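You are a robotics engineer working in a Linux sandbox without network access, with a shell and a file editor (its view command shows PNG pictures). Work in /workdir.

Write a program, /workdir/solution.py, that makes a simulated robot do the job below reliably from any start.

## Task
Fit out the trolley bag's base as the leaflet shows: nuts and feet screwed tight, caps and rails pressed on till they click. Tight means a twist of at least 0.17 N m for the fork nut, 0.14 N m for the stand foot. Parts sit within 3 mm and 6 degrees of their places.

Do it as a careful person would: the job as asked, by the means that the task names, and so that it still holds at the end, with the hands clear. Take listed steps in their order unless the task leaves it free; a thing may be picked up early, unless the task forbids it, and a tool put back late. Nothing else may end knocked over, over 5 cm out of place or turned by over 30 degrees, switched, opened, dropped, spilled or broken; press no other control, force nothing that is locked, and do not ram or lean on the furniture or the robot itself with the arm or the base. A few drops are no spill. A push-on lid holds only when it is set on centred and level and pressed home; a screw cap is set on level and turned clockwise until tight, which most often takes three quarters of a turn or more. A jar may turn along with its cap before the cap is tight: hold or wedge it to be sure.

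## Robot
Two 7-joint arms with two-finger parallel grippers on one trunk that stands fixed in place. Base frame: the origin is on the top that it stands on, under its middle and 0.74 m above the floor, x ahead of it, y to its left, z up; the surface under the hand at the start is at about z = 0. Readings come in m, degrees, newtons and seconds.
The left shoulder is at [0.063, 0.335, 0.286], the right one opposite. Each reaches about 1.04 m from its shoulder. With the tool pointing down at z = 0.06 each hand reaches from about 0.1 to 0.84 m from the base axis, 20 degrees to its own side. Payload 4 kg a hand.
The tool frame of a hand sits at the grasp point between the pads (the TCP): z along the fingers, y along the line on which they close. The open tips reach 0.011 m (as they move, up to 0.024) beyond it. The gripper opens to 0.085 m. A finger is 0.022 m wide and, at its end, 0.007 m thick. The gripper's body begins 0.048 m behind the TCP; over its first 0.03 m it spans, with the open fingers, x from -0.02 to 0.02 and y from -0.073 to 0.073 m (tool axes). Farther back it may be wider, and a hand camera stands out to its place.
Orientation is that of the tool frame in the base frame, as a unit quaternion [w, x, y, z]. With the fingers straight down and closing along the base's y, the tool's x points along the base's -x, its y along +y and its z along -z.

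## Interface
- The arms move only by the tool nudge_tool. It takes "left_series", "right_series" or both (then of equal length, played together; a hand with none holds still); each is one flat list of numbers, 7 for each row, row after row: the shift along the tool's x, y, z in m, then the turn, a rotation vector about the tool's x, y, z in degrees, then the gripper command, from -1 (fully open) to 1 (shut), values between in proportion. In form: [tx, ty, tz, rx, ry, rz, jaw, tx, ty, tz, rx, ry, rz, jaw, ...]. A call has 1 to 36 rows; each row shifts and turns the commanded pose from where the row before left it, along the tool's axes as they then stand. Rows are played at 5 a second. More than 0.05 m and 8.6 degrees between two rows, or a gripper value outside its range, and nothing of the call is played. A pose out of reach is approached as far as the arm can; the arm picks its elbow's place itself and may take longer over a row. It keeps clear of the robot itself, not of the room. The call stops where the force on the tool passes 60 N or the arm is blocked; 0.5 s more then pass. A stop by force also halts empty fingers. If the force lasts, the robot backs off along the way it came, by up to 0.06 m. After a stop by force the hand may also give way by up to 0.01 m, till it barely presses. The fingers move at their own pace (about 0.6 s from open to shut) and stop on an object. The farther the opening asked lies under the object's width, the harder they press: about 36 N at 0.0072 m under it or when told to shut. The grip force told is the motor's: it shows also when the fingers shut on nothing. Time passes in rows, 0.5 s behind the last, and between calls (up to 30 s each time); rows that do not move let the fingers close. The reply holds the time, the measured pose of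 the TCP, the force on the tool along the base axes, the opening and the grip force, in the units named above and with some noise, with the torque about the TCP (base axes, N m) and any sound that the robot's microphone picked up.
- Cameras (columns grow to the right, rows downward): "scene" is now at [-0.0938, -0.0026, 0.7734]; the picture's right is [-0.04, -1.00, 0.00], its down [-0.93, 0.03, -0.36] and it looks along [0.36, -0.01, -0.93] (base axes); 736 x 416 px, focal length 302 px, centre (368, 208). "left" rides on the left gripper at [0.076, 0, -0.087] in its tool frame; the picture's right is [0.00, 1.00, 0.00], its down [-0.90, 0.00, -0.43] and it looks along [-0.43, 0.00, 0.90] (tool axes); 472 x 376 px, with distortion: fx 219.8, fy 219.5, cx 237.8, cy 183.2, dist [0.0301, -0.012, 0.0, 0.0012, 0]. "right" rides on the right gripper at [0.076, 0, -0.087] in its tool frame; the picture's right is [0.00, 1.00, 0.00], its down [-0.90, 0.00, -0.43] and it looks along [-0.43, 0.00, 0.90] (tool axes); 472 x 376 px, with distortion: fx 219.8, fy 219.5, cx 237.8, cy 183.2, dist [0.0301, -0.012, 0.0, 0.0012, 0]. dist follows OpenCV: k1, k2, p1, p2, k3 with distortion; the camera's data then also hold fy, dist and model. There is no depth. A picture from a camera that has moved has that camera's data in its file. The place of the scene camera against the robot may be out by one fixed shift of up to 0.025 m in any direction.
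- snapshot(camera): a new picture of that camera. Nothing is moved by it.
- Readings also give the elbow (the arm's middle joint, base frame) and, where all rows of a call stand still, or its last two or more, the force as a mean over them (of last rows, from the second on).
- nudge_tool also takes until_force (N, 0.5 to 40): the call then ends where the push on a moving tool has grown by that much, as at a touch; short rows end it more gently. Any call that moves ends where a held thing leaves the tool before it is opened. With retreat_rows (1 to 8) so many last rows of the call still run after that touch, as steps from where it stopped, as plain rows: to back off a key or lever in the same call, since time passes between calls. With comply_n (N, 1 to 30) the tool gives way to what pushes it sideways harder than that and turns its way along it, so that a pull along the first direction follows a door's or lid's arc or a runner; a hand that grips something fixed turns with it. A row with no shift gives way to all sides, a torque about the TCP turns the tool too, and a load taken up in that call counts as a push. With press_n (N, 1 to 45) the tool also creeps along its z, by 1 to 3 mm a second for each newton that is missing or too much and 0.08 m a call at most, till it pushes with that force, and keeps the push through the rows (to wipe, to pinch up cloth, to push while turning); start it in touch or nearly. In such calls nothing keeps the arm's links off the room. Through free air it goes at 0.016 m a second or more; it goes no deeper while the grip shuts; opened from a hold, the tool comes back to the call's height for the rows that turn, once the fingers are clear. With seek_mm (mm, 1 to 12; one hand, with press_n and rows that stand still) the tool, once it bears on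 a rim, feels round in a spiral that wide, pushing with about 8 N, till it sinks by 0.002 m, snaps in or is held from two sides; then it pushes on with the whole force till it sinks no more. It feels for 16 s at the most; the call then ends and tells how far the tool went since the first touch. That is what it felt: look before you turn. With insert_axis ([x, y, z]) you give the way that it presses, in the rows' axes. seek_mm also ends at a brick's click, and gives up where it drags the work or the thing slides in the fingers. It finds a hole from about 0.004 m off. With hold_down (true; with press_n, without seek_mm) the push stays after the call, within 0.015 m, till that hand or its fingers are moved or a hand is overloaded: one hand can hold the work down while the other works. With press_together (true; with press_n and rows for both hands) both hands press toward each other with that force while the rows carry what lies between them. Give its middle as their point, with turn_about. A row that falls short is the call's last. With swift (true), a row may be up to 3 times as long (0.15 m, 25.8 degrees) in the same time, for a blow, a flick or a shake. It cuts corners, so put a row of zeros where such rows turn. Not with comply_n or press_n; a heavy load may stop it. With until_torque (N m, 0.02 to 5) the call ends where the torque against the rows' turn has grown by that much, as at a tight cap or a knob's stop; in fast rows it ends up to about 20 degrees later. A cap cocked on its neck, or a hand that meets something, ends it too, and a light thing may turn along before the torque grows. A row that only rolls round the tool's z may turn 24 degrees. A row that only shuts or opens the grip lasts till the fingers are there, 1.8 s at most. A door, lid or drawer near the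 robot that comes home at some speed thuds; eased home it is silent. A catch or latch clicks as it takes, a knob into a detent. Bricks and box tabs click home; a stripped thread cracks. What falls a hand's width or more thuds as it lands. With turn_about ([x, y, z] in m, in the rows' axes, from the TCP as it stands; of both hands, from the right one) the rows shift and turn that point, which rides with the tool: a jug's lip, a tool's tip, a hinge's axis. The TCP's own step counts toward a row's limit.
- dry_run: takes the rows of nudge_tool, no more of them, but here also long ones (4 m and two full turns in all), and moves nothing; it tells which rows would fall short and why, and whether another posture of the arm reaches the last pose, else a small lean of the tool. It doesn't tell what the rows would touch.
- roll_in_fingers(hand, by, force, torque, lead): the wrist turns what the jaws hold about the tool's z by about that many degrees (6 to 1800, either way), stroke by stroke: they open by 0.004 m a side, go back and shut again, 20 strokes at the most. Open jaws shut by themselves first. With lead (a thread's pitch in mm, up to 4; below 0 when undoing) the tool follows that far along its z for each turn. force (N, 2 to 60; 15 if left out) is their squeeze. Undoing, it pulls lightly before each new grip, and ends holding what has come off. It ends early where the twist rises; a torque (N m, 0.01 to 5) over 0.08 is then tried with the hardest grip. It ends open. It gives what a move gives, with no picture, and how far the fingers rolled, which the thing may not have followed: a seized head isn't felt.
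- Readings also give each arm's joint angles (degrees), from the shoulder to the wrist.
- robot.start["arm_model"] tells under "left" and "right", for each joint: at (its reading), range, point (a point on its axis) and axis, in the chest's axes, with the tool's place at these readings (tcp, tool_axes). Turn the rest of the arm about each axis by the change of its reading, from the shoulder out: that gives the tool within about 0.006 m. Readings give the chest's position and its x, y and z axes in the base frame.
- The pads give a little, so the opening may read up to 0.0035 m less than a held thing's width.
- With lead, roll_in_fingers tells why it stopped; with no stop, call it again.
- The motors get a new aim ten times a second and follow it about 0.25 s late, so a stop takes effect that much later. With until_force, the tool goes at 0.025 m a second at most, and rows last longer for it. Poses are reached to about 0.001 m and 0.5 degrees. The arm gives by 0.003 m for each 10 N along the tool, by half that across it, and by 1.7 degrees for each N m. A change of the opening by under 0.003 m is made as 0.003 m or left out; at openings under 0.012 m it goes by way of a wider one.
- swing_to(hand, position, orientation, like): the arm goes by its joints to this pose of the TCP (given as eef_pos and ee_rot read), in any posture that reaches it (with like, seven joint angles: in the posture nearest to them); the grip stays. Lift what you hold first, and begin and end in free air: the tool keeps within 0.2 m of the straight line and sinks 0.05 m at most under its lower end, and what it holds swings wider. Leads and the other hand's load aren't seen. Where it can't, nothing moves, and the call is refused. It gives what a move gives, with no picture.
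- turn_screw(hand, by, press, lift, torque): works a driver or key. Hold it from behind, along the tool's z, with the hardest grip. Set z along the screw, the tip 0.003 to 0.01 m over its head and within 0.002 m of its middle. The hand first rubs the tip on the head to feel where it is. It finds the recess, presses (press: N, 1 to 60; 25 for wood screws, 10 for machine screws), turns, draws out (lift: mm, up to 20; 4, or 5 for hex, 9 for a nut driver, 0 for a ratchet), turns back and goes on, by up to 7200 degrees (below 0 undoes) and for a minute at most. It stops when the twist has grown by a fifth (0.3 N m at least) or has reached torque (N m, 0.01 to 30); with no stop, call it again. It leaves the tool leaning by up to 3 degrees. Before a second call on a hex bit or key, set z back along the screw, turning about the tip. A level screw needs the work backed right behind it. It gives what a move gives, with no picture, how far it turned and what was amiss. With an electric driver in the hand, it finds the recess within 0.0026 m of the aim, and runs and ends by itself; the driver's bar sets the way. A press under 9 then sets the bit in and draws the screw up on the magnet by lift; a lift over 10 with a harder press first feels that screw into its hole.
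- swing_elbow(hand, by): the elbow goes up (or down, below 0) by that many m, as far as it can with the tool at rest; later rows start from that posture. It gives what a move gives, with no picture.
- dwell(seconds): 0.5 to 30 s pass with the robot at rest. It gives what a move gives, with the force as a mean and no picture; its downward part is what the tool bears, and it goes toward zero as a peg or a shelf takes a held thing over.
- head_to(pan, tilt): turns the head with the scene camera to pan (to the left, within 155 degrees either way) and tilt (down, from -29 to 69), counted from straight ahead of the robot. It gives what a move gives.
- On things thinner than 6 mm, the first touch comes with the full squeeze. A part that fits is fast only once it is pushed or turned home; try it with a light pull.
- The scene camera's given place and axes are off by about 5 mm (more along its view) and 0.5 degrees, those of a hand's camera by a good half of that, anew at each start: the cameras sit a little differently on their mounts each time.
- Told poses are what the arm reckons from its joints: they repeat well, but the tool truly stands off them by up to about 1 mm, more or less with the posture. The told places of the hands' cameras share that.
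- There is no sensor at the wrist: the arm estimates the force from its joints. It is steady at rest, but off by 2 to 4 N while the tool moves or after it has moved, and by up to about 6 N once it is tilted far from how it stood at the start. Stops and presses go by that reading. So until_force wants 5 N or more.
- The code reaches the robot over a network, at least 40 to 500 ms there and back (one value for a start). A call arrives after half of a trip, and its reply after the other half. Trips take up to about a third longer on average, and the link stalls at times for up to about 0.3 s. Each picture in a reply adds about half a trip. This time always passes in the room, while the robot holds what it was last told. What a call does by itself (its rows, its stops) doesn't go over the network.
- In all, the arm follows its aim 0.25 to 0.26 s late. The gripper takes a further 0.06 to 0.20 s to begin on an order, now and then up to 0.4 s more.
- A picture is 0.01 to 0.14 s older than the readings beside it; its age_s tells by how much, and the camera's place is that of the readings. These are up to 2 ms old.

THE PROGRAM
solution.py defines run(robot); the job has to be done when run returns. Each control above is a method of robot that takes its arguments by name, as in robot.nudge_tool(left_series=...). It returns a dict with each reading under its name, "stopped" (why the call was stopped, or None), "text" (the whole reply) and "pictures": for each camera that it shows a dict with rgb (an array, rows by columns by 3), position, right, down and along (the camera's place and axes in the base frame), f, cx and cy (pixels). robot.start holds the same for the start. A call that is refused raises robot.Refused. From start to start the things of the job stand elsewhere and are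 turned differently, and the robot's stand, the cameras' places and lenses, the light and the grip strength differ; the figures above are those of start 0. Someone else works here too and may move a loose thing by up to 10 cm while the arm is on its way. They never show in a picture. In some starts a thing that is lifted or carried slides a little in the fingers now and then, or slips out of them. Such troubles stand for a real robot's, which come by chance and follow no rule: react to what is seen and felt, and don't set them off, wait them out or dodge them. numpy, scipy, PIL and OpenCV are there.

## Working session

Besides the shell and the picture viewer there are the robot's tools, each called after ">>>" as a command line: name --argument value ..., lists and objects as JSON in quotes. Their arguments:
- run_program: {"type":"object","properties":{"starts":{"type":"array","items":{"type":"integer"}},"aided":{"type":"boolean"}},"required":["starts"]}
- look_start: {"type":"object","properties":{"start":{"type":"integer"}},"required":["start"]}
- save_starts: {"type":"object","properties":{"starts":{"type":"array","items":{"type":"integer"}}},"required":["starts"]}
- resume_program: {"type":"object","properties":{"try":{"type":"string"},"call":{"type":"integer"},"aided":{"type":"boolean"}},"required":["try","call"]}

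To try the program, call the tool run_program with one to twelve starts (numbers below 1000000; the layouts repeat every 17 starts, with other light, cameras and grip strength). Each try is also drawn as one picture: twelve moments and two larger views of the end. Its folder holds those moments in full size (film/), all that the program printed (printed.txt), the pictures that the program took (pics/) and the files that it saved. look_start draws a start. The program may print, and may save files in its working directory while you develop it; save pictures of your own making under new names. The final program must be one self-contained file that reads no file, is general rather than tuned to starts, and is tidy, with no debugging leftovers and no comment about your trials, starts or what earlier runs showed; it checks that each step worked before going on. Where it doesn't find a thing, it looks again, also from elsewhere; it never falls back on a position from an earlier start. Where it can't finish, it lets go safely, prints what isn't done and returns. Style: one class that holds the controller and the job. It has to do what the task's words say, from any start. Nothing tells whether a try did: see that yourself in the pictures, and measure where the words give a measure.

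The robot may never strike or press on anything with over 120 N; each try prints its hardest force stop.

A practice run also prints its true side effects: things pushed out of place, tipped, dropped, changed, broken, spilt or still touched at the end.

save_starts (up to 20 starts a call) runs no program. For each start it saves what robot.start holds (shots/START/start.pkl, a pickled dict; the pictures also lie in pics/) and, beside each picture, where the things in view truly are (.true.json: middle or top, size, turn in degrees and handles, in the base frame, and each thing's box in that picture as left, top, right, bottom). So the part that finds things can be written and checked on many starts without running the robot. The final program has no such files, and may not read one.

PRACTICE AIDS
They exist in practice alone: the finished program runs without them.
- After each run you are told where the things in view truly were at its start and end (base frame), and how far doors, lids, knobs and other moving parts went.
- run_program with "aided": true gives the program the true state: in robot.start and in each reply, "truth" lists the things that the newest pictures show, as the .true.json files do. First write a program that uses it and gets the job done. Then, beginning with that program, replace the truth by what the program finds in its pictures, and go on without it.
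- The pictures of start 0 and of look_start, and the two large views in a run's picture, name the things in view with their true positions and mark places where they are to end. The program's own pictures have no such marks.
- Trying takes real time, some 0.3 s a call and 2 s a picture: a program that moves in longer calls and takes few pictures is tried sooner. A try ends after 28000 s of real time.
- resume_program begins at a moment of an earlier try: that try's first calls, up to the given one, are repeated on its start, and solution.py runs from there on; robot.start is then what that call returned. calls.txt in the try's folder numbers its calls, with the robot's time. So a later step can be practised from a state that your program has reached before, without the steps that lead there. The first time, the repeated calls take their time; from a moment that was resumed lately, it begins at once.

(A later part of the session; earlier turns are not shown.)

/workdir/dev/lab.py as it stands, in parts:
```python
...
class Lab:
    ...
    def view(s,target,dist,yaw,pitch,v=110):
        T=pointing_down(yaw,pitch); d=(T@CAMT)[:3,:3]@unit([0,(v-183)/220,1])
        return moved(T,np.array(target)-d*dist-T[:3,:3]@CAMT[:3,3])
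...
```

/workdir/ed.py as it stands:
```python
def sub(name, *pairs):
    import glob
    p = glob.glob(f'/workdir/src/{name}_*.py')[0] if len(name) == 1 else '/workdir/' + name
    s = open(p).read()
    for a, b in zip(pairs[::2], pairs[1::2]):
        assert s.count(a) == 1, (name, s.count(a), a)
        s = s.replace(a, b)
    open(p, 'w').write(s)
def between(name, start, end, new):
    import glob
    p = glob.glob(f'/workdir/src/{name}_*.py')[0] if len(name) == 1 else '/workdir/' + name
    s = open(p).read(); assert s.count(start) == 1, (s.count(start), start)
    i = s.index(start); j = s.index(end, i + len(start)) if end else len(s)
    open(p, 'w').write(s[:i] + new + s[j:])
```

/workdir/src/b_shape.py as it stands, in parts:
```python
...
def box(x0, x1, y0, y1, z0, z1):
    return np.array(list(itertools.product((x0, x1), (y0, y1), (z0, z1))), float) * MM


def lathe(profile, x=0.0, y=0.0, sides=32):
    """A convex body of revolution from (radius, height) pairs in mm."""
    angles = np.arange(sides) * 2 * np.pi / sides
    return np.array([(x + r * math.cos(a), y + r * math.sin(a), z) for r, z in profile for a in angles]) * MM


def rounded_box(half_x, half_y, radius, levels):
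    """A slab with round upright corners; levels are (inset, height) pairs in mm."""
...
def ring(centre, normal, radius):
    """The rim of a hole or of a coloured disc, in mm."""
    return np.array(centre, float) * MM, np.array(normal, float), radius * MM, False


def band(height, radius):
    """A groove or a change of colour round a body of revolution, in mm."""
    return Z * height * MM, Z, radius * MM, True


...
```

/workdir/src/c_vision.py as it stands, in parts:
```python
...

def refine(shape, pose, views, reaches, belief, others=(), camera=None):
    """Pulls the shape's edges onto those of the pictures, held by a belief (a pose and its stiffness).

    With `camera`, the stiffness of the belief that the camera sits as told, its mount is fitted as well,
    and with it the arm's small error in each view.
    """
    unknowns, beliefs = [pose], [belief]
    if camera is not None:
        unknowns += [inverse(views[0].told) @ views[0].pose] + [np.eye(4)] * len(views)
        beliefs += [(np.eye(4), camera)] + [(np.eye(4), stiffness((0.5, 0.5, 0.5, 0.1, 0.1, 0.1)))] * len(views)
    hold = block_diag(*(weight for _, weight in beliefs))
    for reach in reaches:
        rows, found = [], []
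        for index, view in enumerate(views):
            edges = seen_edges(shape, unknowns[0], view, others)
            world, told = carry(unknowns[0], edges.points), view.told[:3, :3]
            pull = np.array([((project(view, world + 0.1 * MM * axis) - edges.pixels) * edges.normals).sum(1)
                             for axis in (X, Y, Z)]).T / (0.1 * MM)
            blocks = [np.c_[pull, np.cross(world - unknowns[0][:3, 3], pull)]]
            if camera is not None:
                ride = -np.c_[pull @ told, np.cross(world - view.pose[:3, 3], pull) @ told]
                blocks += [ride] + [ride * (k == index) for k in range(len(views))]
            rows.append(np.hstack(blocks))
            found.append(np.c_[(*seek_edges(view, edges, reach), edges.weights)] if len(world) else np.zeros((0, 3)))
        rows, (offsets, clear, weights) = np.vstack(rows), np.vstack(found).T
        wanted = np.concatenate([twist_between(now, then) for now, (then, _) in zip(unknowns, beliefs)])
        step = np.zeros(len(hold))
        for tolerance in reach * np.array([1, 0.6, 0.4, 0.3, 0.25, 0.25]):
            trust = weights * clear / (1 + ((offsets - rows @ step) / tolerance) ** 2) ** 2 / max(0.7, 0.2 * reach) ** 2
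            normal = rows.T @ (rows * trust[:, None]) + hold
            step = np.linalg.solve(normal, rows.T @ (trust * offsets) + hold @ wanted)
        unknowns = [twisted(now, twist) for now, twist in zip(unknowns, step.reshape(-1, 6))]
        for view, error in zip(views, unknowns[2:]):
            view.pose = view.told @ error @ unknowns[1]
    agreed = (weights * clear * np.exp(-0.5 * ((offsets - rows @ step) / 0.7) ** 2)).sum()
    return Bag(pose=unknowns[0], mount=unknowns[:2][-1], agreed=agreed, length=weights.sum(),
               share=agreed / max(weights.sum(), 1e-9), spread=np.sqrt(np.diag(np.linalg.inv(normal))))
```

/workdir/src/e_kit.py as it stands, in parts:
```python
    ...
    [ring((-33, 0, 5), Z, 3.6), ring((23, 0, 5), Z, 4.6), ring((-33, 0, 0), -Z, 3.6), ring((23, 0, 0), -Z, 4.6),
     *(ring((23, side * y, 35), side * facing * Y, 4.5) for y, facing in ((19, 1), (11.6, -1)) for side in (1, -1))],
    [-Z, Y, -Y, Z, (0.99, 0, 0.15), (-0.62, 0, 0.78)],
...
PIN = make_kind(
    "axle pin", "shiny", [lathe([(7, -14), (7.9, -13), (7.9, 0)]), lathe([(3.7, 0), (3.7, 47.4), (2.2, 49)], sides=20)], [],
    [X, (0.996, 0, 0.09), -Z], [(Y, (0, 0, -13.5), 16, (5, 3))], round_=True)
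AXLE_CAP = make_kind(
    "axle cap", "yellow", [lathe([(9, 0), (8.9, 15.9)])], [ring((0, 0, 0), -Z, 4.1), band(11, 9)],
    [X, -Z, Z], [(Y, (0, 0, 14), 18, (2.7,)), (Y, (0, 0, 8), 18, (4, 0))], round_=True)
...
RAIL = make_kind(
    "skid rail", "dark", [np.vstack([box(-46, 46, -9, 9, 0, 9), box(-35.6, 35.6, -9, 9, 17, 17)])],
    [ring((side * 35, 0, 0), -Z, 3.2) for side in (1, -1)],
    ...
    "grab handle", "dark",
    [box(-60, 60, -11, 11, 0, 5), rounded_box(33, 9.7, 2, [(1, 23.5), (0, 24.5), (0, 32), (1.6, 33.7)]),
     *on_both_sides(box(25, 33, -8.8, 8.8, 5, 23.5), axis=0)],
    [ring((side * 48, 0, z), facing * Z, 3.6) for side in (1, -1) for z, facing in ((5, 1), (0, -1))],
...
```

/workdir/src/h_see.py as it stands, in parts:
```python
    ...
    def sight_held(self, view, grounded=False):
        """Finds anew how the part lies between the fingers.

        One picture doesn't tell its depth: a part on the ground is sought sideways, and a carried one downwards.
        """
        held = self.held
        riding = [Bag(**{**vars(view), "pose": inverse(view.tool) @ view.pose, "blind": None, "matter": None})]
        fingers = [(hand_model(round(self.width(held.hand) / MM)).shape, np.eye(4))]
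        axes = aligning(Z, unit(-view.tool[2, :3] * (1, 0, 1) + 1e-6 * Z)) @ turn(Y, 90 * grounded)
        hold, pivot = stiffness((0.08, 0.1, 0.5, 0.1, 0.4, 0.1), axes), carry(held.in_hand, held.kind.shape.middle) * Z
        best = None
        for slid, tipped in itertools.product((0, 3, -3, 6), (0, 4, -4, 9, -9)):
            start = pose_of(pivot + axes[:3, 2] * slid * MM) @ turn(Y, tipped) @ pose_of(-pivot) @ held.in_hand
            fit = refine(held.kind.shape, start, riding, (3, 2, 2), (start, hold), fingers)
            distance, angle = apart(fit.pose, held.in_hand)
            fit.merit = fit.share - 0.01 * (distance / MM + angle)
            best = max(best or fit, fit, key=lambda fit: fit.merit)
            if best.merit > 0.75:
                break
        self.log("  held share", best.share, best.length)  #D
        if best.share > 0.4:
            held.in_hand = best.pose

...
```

```bash
cd /workdir && export OMP_NUM_THREADS=1 OPENBLAS_NUM_THREADS=1 && python3 - <<'E'
from ed import *
sub('e','lathe([(7, -14), (7.9, -13), (7.9, 0)]), lathe([(3.7, 0), (3.7, 47.4), (2.2, 49)], sides=20)','lathe([(7, -14), (7.8, -13), (7.8, 0)]), lathe([(3.95, 0), (3.95, 47.3), (2.4, 48.8)], sides=20)',
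 'lathe([(9, 0), (8.9, 15.9)])], [ring((0, 0, 0), -Z, 4.1), band(11, 9)]','lathe([(9, 0), (8.8, 15.8)])], [ring((0, 0, 0), -Z, 4.2), band(10.5, 8.9)]',
 'box(-46, 46, -9, 9, 0, 9), box(-35.6, 35.6, -9, 9, 17, 17)','box(-46, 46, -9, 9, 0, 8.4), box(-35.8, 35.8, -8.6, 8.6, 17, 17)',
 'rounded_box(33, 9.7, 2,','rounded_box(33, 9.6, 2,','box(25, 33, -8.8, 8.8, 5, 23.5)','box(25, 33, -8.3, 8.3, 5, 23.5)',
 'side * y, 35), side * facing','side * y, 35.6), side * facing')
sub('c','others=(), camera=None):','others=(), camera=None, swell=0.001):',
 '''    and with it the arm's small error in each view.
''','''    and with it the arm's small error in each view. Glare may move the whole outline by about `swell` pixels.
''',
 'hold = block_diag(*(weight for _, weight in beliefs))','hold = block_diag(*(weight for _, weight in beliefs), swell ** -2)',
 'rows.append(np.hstack(blocks))','rows.append(np.c_[np.hstack(blocks), edges.outline])',
 'zip(unknowns, beliefs)])\n','zip(unknowns, beliefs)] + [[0]])\n',
 'step.reshape(-1, 6))]','step[:-1].reshape(-1, 6))]')
sub('h','(start, hold), fingers)\n            distance','(start, hold), fingers, swell=0.5)\n            distance')
E
(python3 dev/m13.py "wheel fork,axle pin" > /tmp/a.txt &  python3 dev/m13.py "axle cap,stand foot,skid rail,grab handle,handle cap" > /tmp/b.txt; wait); cat /tmp/a.txt /tmp/b.txt | grep -v '^ wheel'| awk '{c[$1 $2]++; if(c[$1 $2]<=(($2=="pin")?20:9))print}' | sed -E 's/ [0-9.]+s//g'
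```

```text
le pin (0, 208) H[ 1.6 0. -2.4] d[ 0.1 -0.2 0. ] p 0.0 e0.68 t90 | d[-0. -0. -0.3] p-0.1 e0.73 t91 err[ 1.8 0.5 -1.7]
le pin (0, 274) H[ 1.6 0.7 -4.4] d[-0.9 0.2 0. ] p-0.2 e0.70 t88 | d[ 0. -0.2 -0.1] p-0.1 e0.67 t87 err[ 2.5 0.2 -4.1]
le pin (1, 217) H[ 1. -0.4 -1.2] d[-0.5 0.1 0. ] p-0.1 e0.78 t91 | d[-0.1 0.1 2. ] p-4.0 e0.72 t90 err[ 0.9 -0. -2. ]
le pin (2, 223) H[-0.  0.1 -0.8] d[ 0.1 0.1 -0. ] p-0.2 e0.73 t89 | d[-0.  0.1 -0.2] p-0.1 e0.77 t90 err[-0.5 -0.9 -0.4]
le pin (2, 243) H[ 0.7 -0.7 -0.3] d[-0.2 0.2 -0. ] p 0.0 e0.81 t90 | d[ 0. -0.1 0.3] p 0.0 e0.79 t90 err[ 0.8 -1.2 -0.9]
le pin (3, 183) H[-0.8 0.9 -0.8] d[-0.9 0.1 -0. ] p-0.0 e0.70 t91 | d[-0.  0.1 -0.7] p-0.1 e0.74 t91 err[ 0.3 0.3 -1.2]
le pin (3, 207) H[ 1.3 0.1 -1.5] d[-0.3 -0.1 -0. ] p-0.1 e0.46 t90 | d[-0. -0.2 -0.5] p-0.3 e0.70 t91 err[ 1.6 0.4 -0.7]
le pin (5, 215) H[ 1.  1.5 -3.6] d[-0.5 0.  0. ] p-0.1 e0.72 t89 | d[-0.1 0.1 -2.4] p 4.2 e0.73 t88 err[ 1.2 1.3 -0.5]
le pin (5, 334) H[-0.3 0.3 -0.9] d[ 0.7 -0.3 0. ] p 0.2 e0.65 t90 | d[-0. -0.2 -0.4] p-0.2 e0.79 t91 err[-1.1 1.8 -0.2]
le pin (6, 190) H[-0.6 -0.9 -2.3] d[-0.7 -0.2 0. ] p-0.1 e0.64 t89 | d[ 0. -0. -0.5] p-0.2 e0.68 t89 err[ 0.4 -0.1 -1.5]
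le pin (6, 210) H[-0.4 -0. -0.8] d[-0.5 0.2 -0. ] p-0.1 e0.80 t90 | d[-0. -0.1 -0.6] p-0.2 e0.86 t91 err[ 0.2 -0.1 -0.7]
le pin (7, 205) H[-0.4 0.8 -2.4] d[-2.4 0.1 -0. ] p-0.2 e0.70 t89 | d[ 0. -0.3 0.4] p-0.1 e0.71 t91 err[ 1.5 -0.3 -2.5]
le pin (7, 225) H[ 0. -0.1 -0.3] d[0.5 0.1 0. ] p 0.1 e0.65 t90 | d[-0.  0.1 -0.1] p 0.1 e0.74 t90 err[-1.1 0. -0.6]
le pin (8, 199) H[-0.1 0.3 -0.5] d[-0.2 0.3 -0. ] p-0.0 e0.76 t90 | d[-0.  0.1 -0.7] p 0.2 e0.85 t91 err[-1. -0.7 0.5]
le pin (9, 181) H[ 0.9 0. -1.4] d[-0.1 0.1 0. ] p 0.0 e0.84 t90 | d[-0.  0.1 0.1] p-0.1 e0.82 t92 err[ 1.1 -0.4 -1.8]
le pin (9, 205) H[ 1.1 -0.1 -1. ] d[-0.3 0.1 0. ] p 0.0 e0.74 t90 | d[-0.  0. -0.5] p-0.1 e0.77 t91 err[ 1.4 -0.3 -0.1]
le pin (10, 171) H[ 1.9 0.3 -3.5] d[-0.1 -0.1 0. ] p-0.0 e0.71 t90 | d[-0.1 0. -2.7] p 4.0 e0.66 t90 err[ 2.4 1.1 -1.6]
le pin (10, 255) H[-0.2 0.3 -0.1] d[-2.8 -0.3 0. ] p-0.0 e0.75 t95
le pin (14, 166) H[ 0.7 0.2 -1.6] d[0.5 0.1 0. ] p 0.1 e0.78 t90 | d[-0.  0.1 -0.6] p 0.1 e0.78 t91 err[ 0.1 -0.5 -1.8]
le pin (14, 264) H[-1.3 -0.2 -1. ] d[-1.7 -0.2 0. ] p 0.2 e0.48 t89 | d[-0. -0.1 -0.1] p 0.0 e0.73 t91 err[ 0.6 0.5 -0.7]
wheel (0, 157) H[ 1.1 -0.3 -0.8] d[ 0. -0. -0.] p-0.0 e0.67 t90 | d[-0. -0. -0.6] p 0.0 e0.70 t90 err[ 0.2 -0.5 -0.2]
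wheel (0, 177) H[ 0.9 -0.7 -0.8] d[-0. -0. -0.] p 0.0 e0.62 t91 | d[-0.  0. -0.4] p 0.0 e0.73 t91 err[ 1.3 -0.8 -0.6]
wheel (1, 131) H[ 0.6 -0.3 -0.2] d[0.5 0.1 0. ] p-0.0 e0.81 t90 | d[ 0. -0. -2.5] p-0.0 e0.81 t90 err[-0.4 0.2 1.5]
wheel (1, 163) H[0.3 0. 0.1] d[-0.2 -0.1 -0. ] p 0.0 e0.77 t90 | d[-0. -0.1 -0.6] p 0.0 e0.81 t91 err[ 0.5 -0.2 0.4]
wheel (2, 148) H[-0. -0. -0.9] d[-0. 0. -0.] p 0.0 e0.72 t89 | d[-0. -0. -0.4] p 0.0 e0.75 t89 err[-0.7 0.9 -0.4]
wheel (2, 180) H[-0.4 0.3 -0.2] d[-0.1 -0. -0. ] p 0.0 e0.74 t90 | d[-0. -0.1 -0.7] p 0.0 e0.78 t90 err[-0.2 0. -0.5]
wheel (3, 132) H[ 0.1 0.9 -1. ] d[ 0.2 -0. -0. ] p 0.0 e0.64 t91 | d[-0. -0. -0.6] p 0.0 e0.78 t91 err[ 0.5 0.5 -0.4]
wheel (3, 164) H[ 0.3 0.6 -0.8] d[-0.3 -0.1 -0. ] p 0.0 e0.56 t89 | d[-0. -0.2 -2. ] p-0.0 e0.68 t89 err[-0.4 1.3 1.2]
wheel (5, 176) H[ 1.6 0.3 -0.8] d[ 0.1 0. -0. ] p 0.0 e0.69 t91 | d[-0.  0. -0.5] p 0.0 e0.61 t91 err[ 1.6 0.7 -1.2]
wheel (5, 196) H[ 1.6 0.3 -1. ] d[ 0. 0. -0.] p 0.0 e0.68 t91 | d[0. 0.1 0.1] p-0.0 e0.73 t91 err[1.5 1.4 0.1]
wheel (6, 151) H[-0.7 0.8 -0.8] d[-1.6 0.  0. ] p-0.0 e0.70 t91 | d[-0. -0.1 -0.1] p-0.0 e0.68 t91 err[ 1.6 0.7 -1.6]
wheel (6, 171) H[-1.4 0.3 -1.2] d[-0.2 0. -0. ] p 0.0 e0.71 t90 | d[ 0. -0. -2.3] p-0.0 e0.70 t90 err[-0.5 -0.3 1.1]
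wheel (7, 150) H[ 1.2 0.6 -1.6] d[-0.1 0.1 -0. ] p 0.0 e0.54 t89 | d[-0.  0. -0.7] p 0.0 e0.75 t89 err[ 0.7 0.2 -0.6]
wheel (7, 186) H[ 1.9 -0.5 -1.3] d[ 0. 0. -0.] p-0.0 e0.60 t91 | d[ 0. -0.1 -2.1] p-0.0 e0.67 t90 err[ 1.1 -0.5 -0.2]
wheel (8, 135) H[ 0.3 -0.4 -0.1] d[-1.7 -0.2 0. ] p-0.0 e0.59 t90 | d[ 0. -0.1 0.7] p-0.0 e0.69 t91 err[ 2.4 -0.5 -1.9]
wheel (8, 155) H[-0.4 -0.5 -1.2] d[-0.4 -0.1 -0. ] p 0.0 e0.58 t89 | d[-0.  0.1 -0.2] p 0.0 e0.68 t90 err[0.6 0.7 0.1]
wheel (9, 138) H[ 0.2 -0. -1.1] d[-0.1 -0.1 -0. ] p 0.0 e0.76 t90 | d[ 0. -0.1 -2.4] p-0.0 e0.79 t90 err[ 0.3 -0.2 1.4]
wheel (9, 158) H[ 0.6 0.7 -1.8] d[-2.4 0.  0. ] p-0.0 e0.71 t89 | d[ 0. -0.1 0.3] p-0.0 e0.70 t89 err[ 2.8 0.2 -2. ]
wheel (10, 132) H[ 0.4 0.1 -0.6] d[-0.1 -0. -0. ] p-0.0 e0.60 t91 | d[-0. -0.1 -2.4] p-0.0 e0.67 t91 err[0.5 0.1 0.9]
wheel (10, 152) H[-0.2 -0.1 0.1] d[-0.2 -0. -0. ] p 0.0 e0.77 t89 | d[-0. -0.1 -0.4] p 0.0 e0.72 t90 err[-0.3 -0.2 0.7]
wheel (14, 115) H[-0.6 0.7 -1.4] d[-0.5 0. -0. ] p 0.0 e0.61 t89 | d[-0. -0.1 -0.4] p 0.0 e0.60 t89 err[ 0.5 0.6 -1.7]
wheel (14, 135) H[-0.4 0.7 -1. ] d[ 0. -0.1 -0. ] p 0.0 e0.60 t90 | d[ 0. -0.2 -1.8] p-0.0 e0.69 t91 err[-0.5 0.6 1.6]
wheel (16, 176) H[ 0.  0.3 -1.8] d[-2.5 0.2 0. ] p-0.0 e0.67 t90 | d[-0.  0.1 -0. ] p-0.0 e0.67 t91 err[ 2.6 -0.3 -1.8]
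wheel (16, 200) H[ 0.9 0.1 -1.8] d[-1.8 0.  0. ] p-0.0 e0.71 t89 | d[-0.  0.1 -0.4] p 0.0 e0.65 t89 err[ 2.6 0.9 -2.4]
l fork (0, 25) H[ 0.4 -1. -0.3] d[-0.2 -0.4 -0. ] p-0.2 e0.68 t0 | d[-0.  0.5 0. ] p-0.1 e0.67 t1 err[ 0.9 -0.5 0.8]
l fork (0, 45) H[-0.9 0.3 2.2] d[0.4 0.5 1.6] p-2.1 e0.73 t2 | d[-0.1 0.  0.5] p-0.5 e0.74 t0 err[-0.6 -0.1 -0.4]
l fork (1, 25) H[ 0.2 0.3 -0.1] d[-0. -0.6 -0. ] p-0.5 e0.76 t0 | d[ 0.1 0.4 -0.4] p-0.1 e0.78 t0 err[ 0.4 0.7 -0.5]
l fork (1, 45) H[ 0.1 -0.  0.2] d[ 0.2 -0.6 0. ] p 0.2 e0.73 t1 | d[-0.  0.  3.6] p-4.2 e0.81 t4 err[ 0.6 -0.1 -0.3]
l fork (2, 25) H[ 0.3 -0.4 0.2] d[-0.7 0.1 -0. ] p-0.3 e0.77 t0 | d[ 0.2 -0.3 0.1] p-0.2 e0.76 t0 err[1. 0.1 0. ]
l fork (2, 45) H[ 0.3 -0.3 -0.5] d[-0.4 -0.1 -0. ] p-0.2 e0.78 t0 | d[ 0.2 -0.2 0.1] p-0.1 e0.79 t0 err[ 1.1 -0.4 -0.7]
l fork (3, 25) H[ 0.4 -0.3 0.1] d[ 0. -0.4 -0. ] p-0.3 e0.65 t0 | d[-0.1 -0. -0.8] p 0.1 e0.64 t0 err[-0.3 0.3 1.3]
l fork (3, 46) H[ 0. -0.5 -0.7] d[-1.1 -0.4 -1.7] p 1.7 e0.64 t0 | d[ 0.5 0.1 -1. ] p-1.4 e0.74 t1 err[-0.1 -0.3 2. ]
l fork (5, 25) H[ 0.1 0.5 -1. ] d[-0.5 0.2 -1.6] p 1.6 e0.71 t0 | d[ 0.3 0. -0.3] p-0.7 e0.74 t0 err[0.1 0.4 0.6]
le cap (0, 358) H[ 0. -0.5 -0.9] d[-1.4 -0.1 0.1] p 0.3 e0.76 t91 | d[ 0. -0.1 0.5] p 0.3 e0.77 t90 err[ 1.6 0.3 -2.1]
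le cap (1, 237) H[-0.2 0.5 -0.8] d[-0.6 -0. -0. ] p-0.0 e0.88 t89 | d[-0.  0. -0.5] p-0.1 e0.84 t88 err[ 0.8 -0.4 -0.7]
le cap (1, 272) H[0. 0.6 0.7] d[ 0.5 -0.1 0. ] p 0.1 e0.86 t89 | d[-0.  0.  0.1] p 0.1 e0.86 t88 err[-0.6 0.5 0.9]
le cap (2, 263) H[-0.4 -1. -1.6] d[-0.7 0. -0. ] p 0.0 e0.89 t89 | d[-0.  0. -0.3] p-0.2 e0.86 t89 err[ 0.9 -0.7 -2.3]
le cap (2, 298) H[-1.1 0.4 0.5] d[-0.5 -0. -0. ] p-0.2 e0.83 t87 | d[ 0. -0.1 0.7] p-0.2 e0.80 t89 err[-0.5 1.2 0.6]
le cap (3, 239) H[-0.4 -0.1 -1. ] d[-0.5 -0.  0. ] p 0.2 e0.83 t90 | d[-0.  0.1 -0.5] p-0.0 e0.70 t89 err[ 0.1 -0.2 -0.9]
le cap (3, 360) H[-1.1 0.2 -1.5] d[-2.1 -0.1 -0.1] p-0.1 e0.82 t88 | d[ 0. -0.2 1. ] p-0.1 e0.74 t88 err[ 2.  0.5 -1.8]
le cap (5, 354) H[-0.4 1.5 -1.3] d[-0.3 0.1 0. ] p 0.1 e0.86 t89 | d[-0. -0.1 -0.5] p 0.1 e0.86 t89 err[-0.5 0.8 -0.6]
le cap (6, 243) H[-0.9 0.4 -1.1] d[-1.3 -0.2 0. ] p 0.1 e0.89 t89 | d[-0.  0.2 -0.4] p 0.1 e0.88 t89 err[ 0.3 -0. -0.8]
handle (0, 575) H[0.4 0.2 2.2] d[ 0.1 -0.2 0. ] p-0.2 e0.64 t0 | d[-0.1 -0.2 1. ] p 0.3 e0.74 t2 err[0.2 0.4 1. ]
handle (1, 441) H[ 0.4 -0.1 -0.1] d[-0. -0.1 0. ] p-0.0 e0.74 t1 | d[-0. -0.  0.1] p 0.1 e0.75 t1 err[ 0.4 0. -0.3]
handle (2, 527) H[ 0.6 -0.4 -1.4] d[ 0.2 0.1 -0. ] p 0.3 e0.73 t1 | d[-0. -0.  0.2] p 0.2 e0.76 t0 err[-0.3 -1.1 -1.6]
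handle (3, 531) H[-0.8 -0.1 -0.9] d[-0.9 0.1 0. ] p 0.0 e0.73 t1 | d[-0.1 -0.5 -0.1] p 0.2 e0.73 t2 err[ 0.1 -0.1 0. ]
handle (5, 612) H[ 2.4 0.1 -0.8] d[ 1.1 -0.1 0. ] p-0.3 e0.68 t1 | d[ 0.1 -0. -0.1] p-0.2 e0.75 t0 err[ 0.7 0.3 -0.5]
handle (6, 406) H[-0.7 0.4 -0.3] d[-1.4 0.1 0. ] p-0.2 e0.67 t0 | d[0.1 0. 0.7] p-0.2 e0.69 t1 err[ 1.3 0.7 -1.3]
handle (7, 532) H[ 0.  0.1 -1.5] d[0.5 0.5 0. ] p-0.6 e0.60 t0 | d[-0. -0.3 -1.1] p-0.1 e0.65 t2 err[-0.1 -1.3 0.3]
handle (8, 510) H[ 0.5 0.6 -1.6] d[ 0.1 0.2 -0. ] p 0.2 e0.69 t1 | d[ 0.1 -0.1 0. ] p-0.2 e0.73 t1 err[ 0.4 0.9 -0.6]
handle (14, 505) H[-0.2 0.5 -0.2] d[-0.1 -0.1 -0. ] p-0.2 e0.58 t1 | d[-0.2 -0. -0.3] p 0.3 e0.59 t2 err[ 0.3 0.8 -0.2]
d rail (1, 396) H[-0.7 -0.3 -0.6] d[-1.5 -0.1 -0. ] p 0.1 e0.75 t1 | d[-0.  0.2 -0.7] p-0.2 e0.78 t1 err[ 0.2 0. -0.2]
d rail (1, 418) H[-0.7 0.1 4.8] d[ 1.6 -0.1 0. ] p 3.7 e0.60 t1 | d[-0.1 0.1 0.6] p 0.3 e0.66 t2 err[-1.7 0.6 4.3]
d rail (2, 480) H[-0.2 0.4 -0.2] d[-0.3 -0.2 -0. ] p-0.1 e0.61 t1 | d[-0. -0.1 -0.7] p-0.0 e0.69 t1 err[-0.4 0.3 0.3]
d rail (2, 503) H[-0.6 0.2 0.1] d[-0.3 -0.4 0. ] p 0.3 e0.68 t1 | d[ 0. -0. -0.3] p-0.1 e0.67 t1 err[-0.5 0.8 0.7]
d rail (3, 461) H[-0.7 0.  0.1] d[-0.3 -0.1 -0. ] p-0.5 e0.52 t1 | d[ 0. -0.  0.2] p 0.1 e0.65 t1 err[ 0.3 0.6 -0.5]
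d rail (5, 561) H[-0.3 -0.9 1.7] d[ 1.9 -0.  0. ] p 0.3 e0.64 t0 | d[-0. -0.1 0.7] p 0.3 e0.64 t1 err[-2.5 -0.6 1.7]
d rail (5, 583) H[-1.4 -0. -1.1] d[-0.1 0.1 -0. ] p 0.0 e0.66 t0 | d[ 0. -0.1 -1.5] p-0.5 e0.74 t1 err[-2.1 -0.2 0.6]
d rail (6, 360) H[ 0.1 -0.5 -0.8] d[-0.4 0.2 -0. ] p-0.3 e0.67 t0 | d[ 0. -0.1 -0.4] p-0.1 e0.78 t1 err[ 0.4 -0. -0.1]
d rail (6, 383) H[ 0.8 -0.9 1.1] d[ 0.5 -0.1 0. ] p-0.5 e0.65 t0 | d[-0.2 0.1 1. ] p 1.1 e0.78 t1 err[0.3 0.1 0.8]
d foot (0, 393) H[-1.1 0.2 -0.1] d[-0.2 -0. -0. ] p-0.9 e0.76 t0 | d[ 0. -0. 0.] p-0.1 e0.75 t1 err[-0.1 0.7 0.2]
d foot (0, 416) H[1.2 0.2 0.7] d[1.5 0.3 0. ] p-1.0 e0.69 t1 | d[-0.  0.2 3.6] p-0.0 e0.74 t2 err[-1. -0.1 1.4]
d foot (1, 350) H[-0.  0.  0.2] d[ 0.2 0.1 -0. ] p-0.7 e0.72 t1 | d[ 0.1 -0.2 -0.1] p-0.1 e0.70 t1 err[0.2 0.4 0.1]
d foot (1, 373) H[-0.8 -0.1 0.4] d[0.4 0.3 0. ] p-0.7 e0.58 t1 | d[ 0.  0.1 -0.1] p-0.0 e0.64 t2 err[-1.2 -0.1 0.4]
d foot (2, 418) H[ 0.5 -0.3 -1.2] d[-0.6 -0.2 0. ] p-1.2 e0.64 t1 | d[-0.1 -0. -0.1] p 0.2 e0.63 t1 err[ 0.6 -0.1 -0.8]
d foot (3, 396) H[-1.3 -0.2 0.6] d[-0.4 -0.1 -0. ] p-1.0 e0.68 t0 | d[0.1 0.1 0.1] p-0.3 e0.68 t1 err[-1.8 -0.4 0.5]
d foot (5, 514) H[-2.2 0.3 -0.4] d[-0.6 -0.2 0. ] p 0.5 e0.57 t1 | d[-0.  0.1 0.1] p 0.0 e0.60 t1 err[-1.3 1.1 -0.9]
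d foot (5, 537) H[-0.8 -0.6 -0.2] d[ 0.1 -0. -0. ] p-1.3 e0.65 t0 | d[ 0.1 0. -0.6] p-0.2 e0.65 t2 err[-1.2 0.2 0.5]
d foot (6, 314) H[ 0. -0.6 0.4] d[ 0.4 0.1 -0. ] p-2.6 e0.58 t0 | d[-0.2 0.2 -0.2] p 0.4 e0.61 t1 err[-0.1 -0.5 -0.1]
```

```bash
cd /workdir && ls && wc -l src/*.py && cat mk.sh && cat src/a_head.py src/e_kit.py
```

```text
bad.py
dev
ed.py
lay.py
lg.sh
mk.sh
mont.py
ms.py
pics
runs
shots
solution.py
src
start0
tab.py
v
  108 src/a_head.py
  108 src/b_shape.py
  146 src/c_vision.py
   79 src/d_arm.py
  117 src/e_kit.py
  274 src/f_find.py
  249 src/g_job.py
  278 src/h_see.py
  123 src/i_plan.py
  262 src/j_fit.py
    3 src/z_run.py
 1747 total
#!/bin/sh
# mk.sh [eN]: the program alone, or with the debugging layer and an experiment behind it
if [ -z "$1" ]; then cat src/[a-z]_*.py | grep -v '#D$' > solution.py; else cat src/[a-y]_*.py dev/armconst.py dev/dbg.py dev/$1.py > solution.py; fi
"""Fits out the trolley bag's base as its leaflet shows.

Lengths are in metres. A pose is a 4x4 matrix; a part's own z is its upright or its axis.
"""
import contextlib
import functools
import itertools
import math
import re

import cv2
import numpy as np
from scipy.linalg import block_diag
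from scipy.spatial import ConvexHull
from scipy.spatial.transform import Rotation

MM = 0.001
X, Y, Z = np.eye(3)
HANDS = ("left", "right")
SIDES = {"left": 1, "right": -1}


class Bag:
    """A bundle of named values, equal only to itself."""

    def __init__(self, **values):
        self.__dict__.update(values)


# ---------------------------------------------------------------- poses

def unit(v):
    v = np.asarray(v, float)
    return v / np.linalg.norm(v, axis=-1, keepdims=True)


def rotation(vector):
    return cv2.Rodrigues(np.asarray(vector, float))[0]


def rotation_vector(matrix):
    return Rotation.from_matrix(matrix[:3, :3]).as_rotvec()


def pose_of(position=(0, 0, 0), axes=None):
    pose = np.eye(4)
    pose[:3, 3] = position
    if axes is not None:
        pose[:3, :3] = axes
    return pose


def shift(x=0.0, y=0.0, z=0.0):
    return pose_of((x, y, z))


def turn(axis, degrees):
    return pose_of(axes=rotation(unit(axis) * math.radians(degrees)))


def inverse(pose):
    return pose_of(-pose[:3, :3].T @ pose[:3, 3], pose[:3, :3].T)


def carry(pose, points):
    return np.asarray(points, float) @ pose[:3, :3].T + pose[:3, 3]


def moved(pose, vector):
    return pose_of(pose[:3, 3] + vector, pose[:3, :3])


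def twisted(pose, twist):
    """The pose shifted by twist[:3] and turned about its origin by twist[3:], in outer axes."""
    return pose_of(pose[:3, 3] + twist[:3], rotation(twist[3:]) @ pose[:3, :3])


def angle_between(a, b):
    return math.degrees(math.acos(np.clip(unit(a) @ unit(b), -1, 1)))


def apart(a, b):
    """Distance and angle in degrees between two poses."""
    cosine = (np.trace(a[:3, :3].T @ b[:3, :3]) - 1) / 2
    return np.linalg.norm(a[:3, 3] - b[:3, 3]), math.degrees(math.acos(np.clip(cosine, -1, 1)))


def heading(vector):
    return math.degrees(math.atan2(vector[1], vector[0]))


def aligning(a, b):
    """The least turn that takes direction a to direction b."""
    axis = np.cross(a, b)
    if np.linalg.norm(axis) < 1e-9:
        axis = np.cross(a, X if abs(unit(a)[0]) < 0.9 else Y)
    return turn(axis, angle_between(a, b))


def pointing_down(yaw=0.0, pitch=0.0):
    return turn(Z, yaw) @ turn(Y, 180 + pitch)


def lean_of(tools):
    """The angle in degrees between the fingers and straight down."""
    return np.degrees(np.arccos(np.clip(-tools[..., 2, 2], -1, 1)))


# ---------------------------------------------------------------- the kit, in mm

def make_kind(name, colours, pieces, rings, rests, pinches, twins=(), round_=False, count=2, crease=50):
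    """A kind of part. Rests are the directions in it that may point down; the first is that of its place.

    A pinch is a closing direction, the point between the pads, the width there, and how far the tips may pass that
    point, best first. Twins are turns that leave the part as it was; a round part also keeps under any spin.
    """
    shape = make_shape(pieces, rings, crease=crease)
    grasps = []
    for rank, (closing, point, width, depths) in enumerate(pinches):
        leans = [0] if round_ and closing[2] else np.arange(0, 360, 7.5)
        for (lesser, depth), lean in itertools.product(enumerate(depths), leans):
            along = turn(closing, lean)[:3, :3] @ (-X if closing[2] else -Z)
            for side in (1,) if round_ else (1, -1):
                axes = np.c_[np.cross(side * closing, along), side * closing, along]
                pose = pose_of(np.array(point) * MM + along * (depth * MM - tip_reach(width * MM)), axes)
                grasps.append(Bag(pose=pose, width=width * MM, cost=rank + 0.6 * lesser))
    spins = [turn(Z, angle) for angle in (range(0, 360, 15) if round_ else (0,))]
    return Bag(name=name, shape=shape, skin=skin(pieces, 4), rests=unit(rests), grasps=grasps, round=round_, count=count,
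               colours=colours, twins=np.array([twin @ spin for twin in (np.eye(4), *twins) for spin in spins]))


def on_both_sides(*pieces, axis=1):
    return [piece * np.where(np.arange(3) == axis, side, 1) for piece in pieces for side in (1, -1)]


FORK = make_kind(
    "wheel fork", "grey",
    [box(-47, 47, -19, 19, 0, 5), *on_both_sides(box(6, 40, 11.6, 19, 5, 47)),
     box(6, 9, -11.6, 11.6, 5, 9.3), box(37, 40, -11.6, 11.6, 5, 9.3)],
    [ring((-33, 0, 5), Z, 3.6), ring((23, 0, 5), Z, 4.6), ring((-33, 0, 0), -Z, 3.6), ring((23, 0, 0), -Z, 4.6),
     *(ring((23, side * y, 35.6), side * facing * Y, 4.5) for y, facing in ((19, 1), (11.6, -1)) for side in (1, -1))],
    [-Z, Y, -Y, Z, (0.99, 0, 0.15), (-0.62, 0, 0.78)],
    [(Y, (23, 0, 30), 38, (10, 2)), (X, (23, 15.3, 32), 34, (8, 2)), (X, (23, -15.3, 32), 34, (8, 2))])
NUT = make_kind(
    "fork nut", "shiny", [lathe([(12.5, -4), (12.5, 8)]), lathe([(7.5, -8), (7.5, -4)])],
    [ring((0, 0, side * 8), side * Z, 2.8) for side in (1, -1)],
    [-Z, X, Z, (0.75, 0, -0.66)], [(Y, (0, 0, 2), 25, (6, 3, 0))], round_=True)
WHEEL = make_kind(
    "wheel", "dark", [lathe([(23, -10.5), (27, -7.2), (28, 0), (27, 7.2), (23, 10.5)], sides=40)],
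    [ring((0, 0, side * 10.5), side * Z, radius) for side in (1, -1) for radius in (4.2, 19.2)],
    [X, -Z], [(Z, (0, 0, 0), 21, (-15,)), (Y, (0, 0, 0), 56, (4,))], twins=[turn(X, 180)], round_=True)
PIN = make_kind(
    "axle pin", "shiny", [lathe([(7, -14), (7.8, -13), (7.8, 0)]), lathe([(3.95, 0), (3.95, 47.3), (2.4, 48.8)], sides=20)], [],
    [X, (0.996, 0, 0.09), -Z], [(Y, (0, 0, -13.5), 16, (5, 3))], round_=True)
AXLE_CAP = make_kind(
    "axle cap", "yellow", [lathe([(9, 0), (8.8, 15.8)])], [ring((0, 0, 0), -Z, 4.2), band(10.5, 8.9)],
    [X, -Z, Z], [(Y, (0, 0, 14), 18, (2.7,)), (Y, (0, 0, 8), 18, (4, 0))], round_=True)
FOOT = make_kind(
    "stand foot", "grey", [lathe([(17, 0), (14, 62)])], [ring((0, 0, 0), -Z, 3), band(56, 14.3)],
    [-Z, (1, 0, 0.048), Z], [(Y, (0, 0, 40), 31, (12, 5)), (Y, (0, 0, 24), 32, (6,))], round_=True)
RAIL = make_kind(
    "skid rail", "dark", [np.vstack([box(-46, 46, -9, 9, 0, 8.4), box(-35.8, 35.8, -8.6, 8.6, 17, 17)])],
    [ring((side * 35, 0, 0), -Z, 3.2) for side in (1, -1)],
    [-Z, Y, Z], [(Y, (0, 0, 8.5), 18, (5, 2)), (Y, (15, 0, 8.5), 18, (4,)), (Z, (0, 0, 8.5), 17, (-3,))],
    twins=[turn(Z, 180)], crease=30)
HANDLE = make_kind(
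    "grab handle", "dark",
    [box(-60, 60, -11, 11, 0, 5), rounded_box(33, 9.6, 2, [(1, 23.5), (0, 24.5), (0, 32), (1.6, 33.7)]),
     *on_both_sides(box(25, 33, -8.3, 8.3, 5, 23.5), axis=0)],
    [ring((side * 48, 0, z), facing * Z, 3.6) for side in (1, -1) for z, facing in ((5, 1), (0, -1))],
    [-Z, (0, 1, 0.04), Z], [(Y, (0, 0, 28), 19.6, (10, 5)), (X, (0, 0, 24), 66, (6, 2))], twins=[turn(Z, 180)], count=1)
HANDLE_CAP = make_kind(
    "handle cap", "shiny", [lathe([(8.4, 0), (8.3, 13.9)])], [ring((0, 0, 0), -Z, 3), band(9.7, 8.4)],
    [-Z, X, Z], [(Y, (0, 0, 7), 17, (4.5, 2.5)), (Y, (0, 0, 9), 17, (1.5, 0))], round_=True)
KINDS = (FORK, NUT, WHEEL, PIN, AXLE_CAP, FOOT, RAIL, HANDLE, HANDLE_CAP)

# The pan's frame lies in the middle of its top, with x towards the leaflet; the bench is given in that frame.
PAN_TOP, BOARD_TOP = 37 * MM, 8.8 * MM
PAN = make_shape([rounded_box(95, 140, 16, [(0, -28), (0, -3), (0.9, -0.9), (3, 0)])], spacing=5)
STUDS = make_shape([lathe([(3, 0), (3, height - 0.8), (2.2, height)], x, side * y, 16) for side in (1, -1)
                    for x, y, height in ((-66, 108, 11), (-66, 48, 14), (-2, 42, 7.3), (68, 42, 7.3), (6, 108, 21))])
FITTED_PAN = make_shape(PAN.pieces + STUDS.pieces, spacing=3)
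BOARD = make_shape([box(-116, 212, -380, 380, -37, -28.2)], spacing=10)
TABLE = make_shape([box(-900, 900, -1500, 1500, -300, -37)], spacing=1000)
HOLDERS = make_shape(on_both_sides(box(-106, -55, 100, 151, -28, -8), box(55, 106, 100, 151, -28, -8),
                                   box(-34, -12, 303, 317, -28, -18), box(24, 37, 269, 301, -28, -13),
                                   box(145, 151, 152, 178, -28, -22), box(179, 185, 152, 178, -28, -22),
                                   box(58, 66, 104, 112, 0, 5)), spacing=10)
LETTERING = make_shape([box(-35, -25, -28, 28, 0, 0.1), box(-112, -99, 273, 368, -28.2, -28.1)], spacing=100)
BACKDROP = make_shape([np.vstack([box(238, 500, -285, 285, -37, -37), box(385, 500, -285, 285, 245, 245)]),
                       box(410, 500, -1200, 1200, -37, 1000), box(208, 500, -1200, -408, -37, 75),
                       box(-130, 130, -1200, -640, -37, 30), box(100, 500, 700, 1200, -37, 150)], spacing=100)
CRADLES = [(kind, shift(x * MM, side * y * MM, z * MM) @ turn(X, side * 90)) for side in (1, -1)
           for kind, x, y, z in ((WHEEL, 165, 165, 0), (PIN, 30.5, 305.3, -11), (AXLE_CAP, -23, 318, -11.4))]
WORK_AREA = box(-340, 400, -620, 620, 0, 0)
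SPARE_PLACES = np.array([(33, 0, 0), (-20, 0, 0), (62, 0, 0), (150, 0, 0), *(
    (x, side * y, 0) for side in (1, -1) for x, y in ((185, 70), (-85, 215), (20, 215), (130, 250), (130, 350)))]) * MM


def make_slots():
    """The places of the parts in the leaflet's order.

    Each has the way in, how far out along it the part is still free, and how near it must come to have caught on.
    """
    slots = []
    for kind, (x, y, z), free, caught, host in (
            (FORK, (39, 108, 0), 24, 2.8, None), (NUT, (6, 108, 14), 18, 11, FORK), (WHEEL, (62, 108, 35), 43, 4, FORK),
            (PIN, (62, 127, 35), 53, 2.5, WHEEL), (AXLE_CAP, (62, 88.5, 35), 15, 4, PIN), (FOOT, (-66, 108, 0), 14, 7.5, None),
            (RAIL, (33, 42, 0), 10, 5.5, None), (HANDLE, (-66, 0, 0), 17, 3, None), (HANDLE_CAP, (-66, 48, 5), 12, 11, HANDLE)):
        for side in (1, -1)[:kind.count]:
            spin = turn(X, side * 90) if kind in (WHEEL, PIN, AXLE_CAP) else turn(Z, 90 * (kind is HANDLE))
            hosts = [slot for slot in slots if slot.kind is host and (slot.side == side or host.count == 1)]
            slots.append(Bag(kind=kind, side=side, pose=shift(x * MM, side * y * MM, z * MM) @ spin, free=free * MM,
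                             way={PIN: -side * Y, AXLE_CAP: side * Y}.get(kind, -Z), caught=caught * MM,
                             hosts=hosts + (hosts[0].hosts if hosts else []), filled=False, done=False, tries=0, misses=0))
    return slots


@functools.lru_cache(4)
def assembly(slots, pan=True):
    """The parts in these slots as one shape, with or without the pan."""
    return make_shape(FITTED_PAN.pieces * pan + [carry(slot.pose, piece) for slot in slots for piece in slot.kind.shape.pieces],
                      spacing=3 if pan else 1.5)
```

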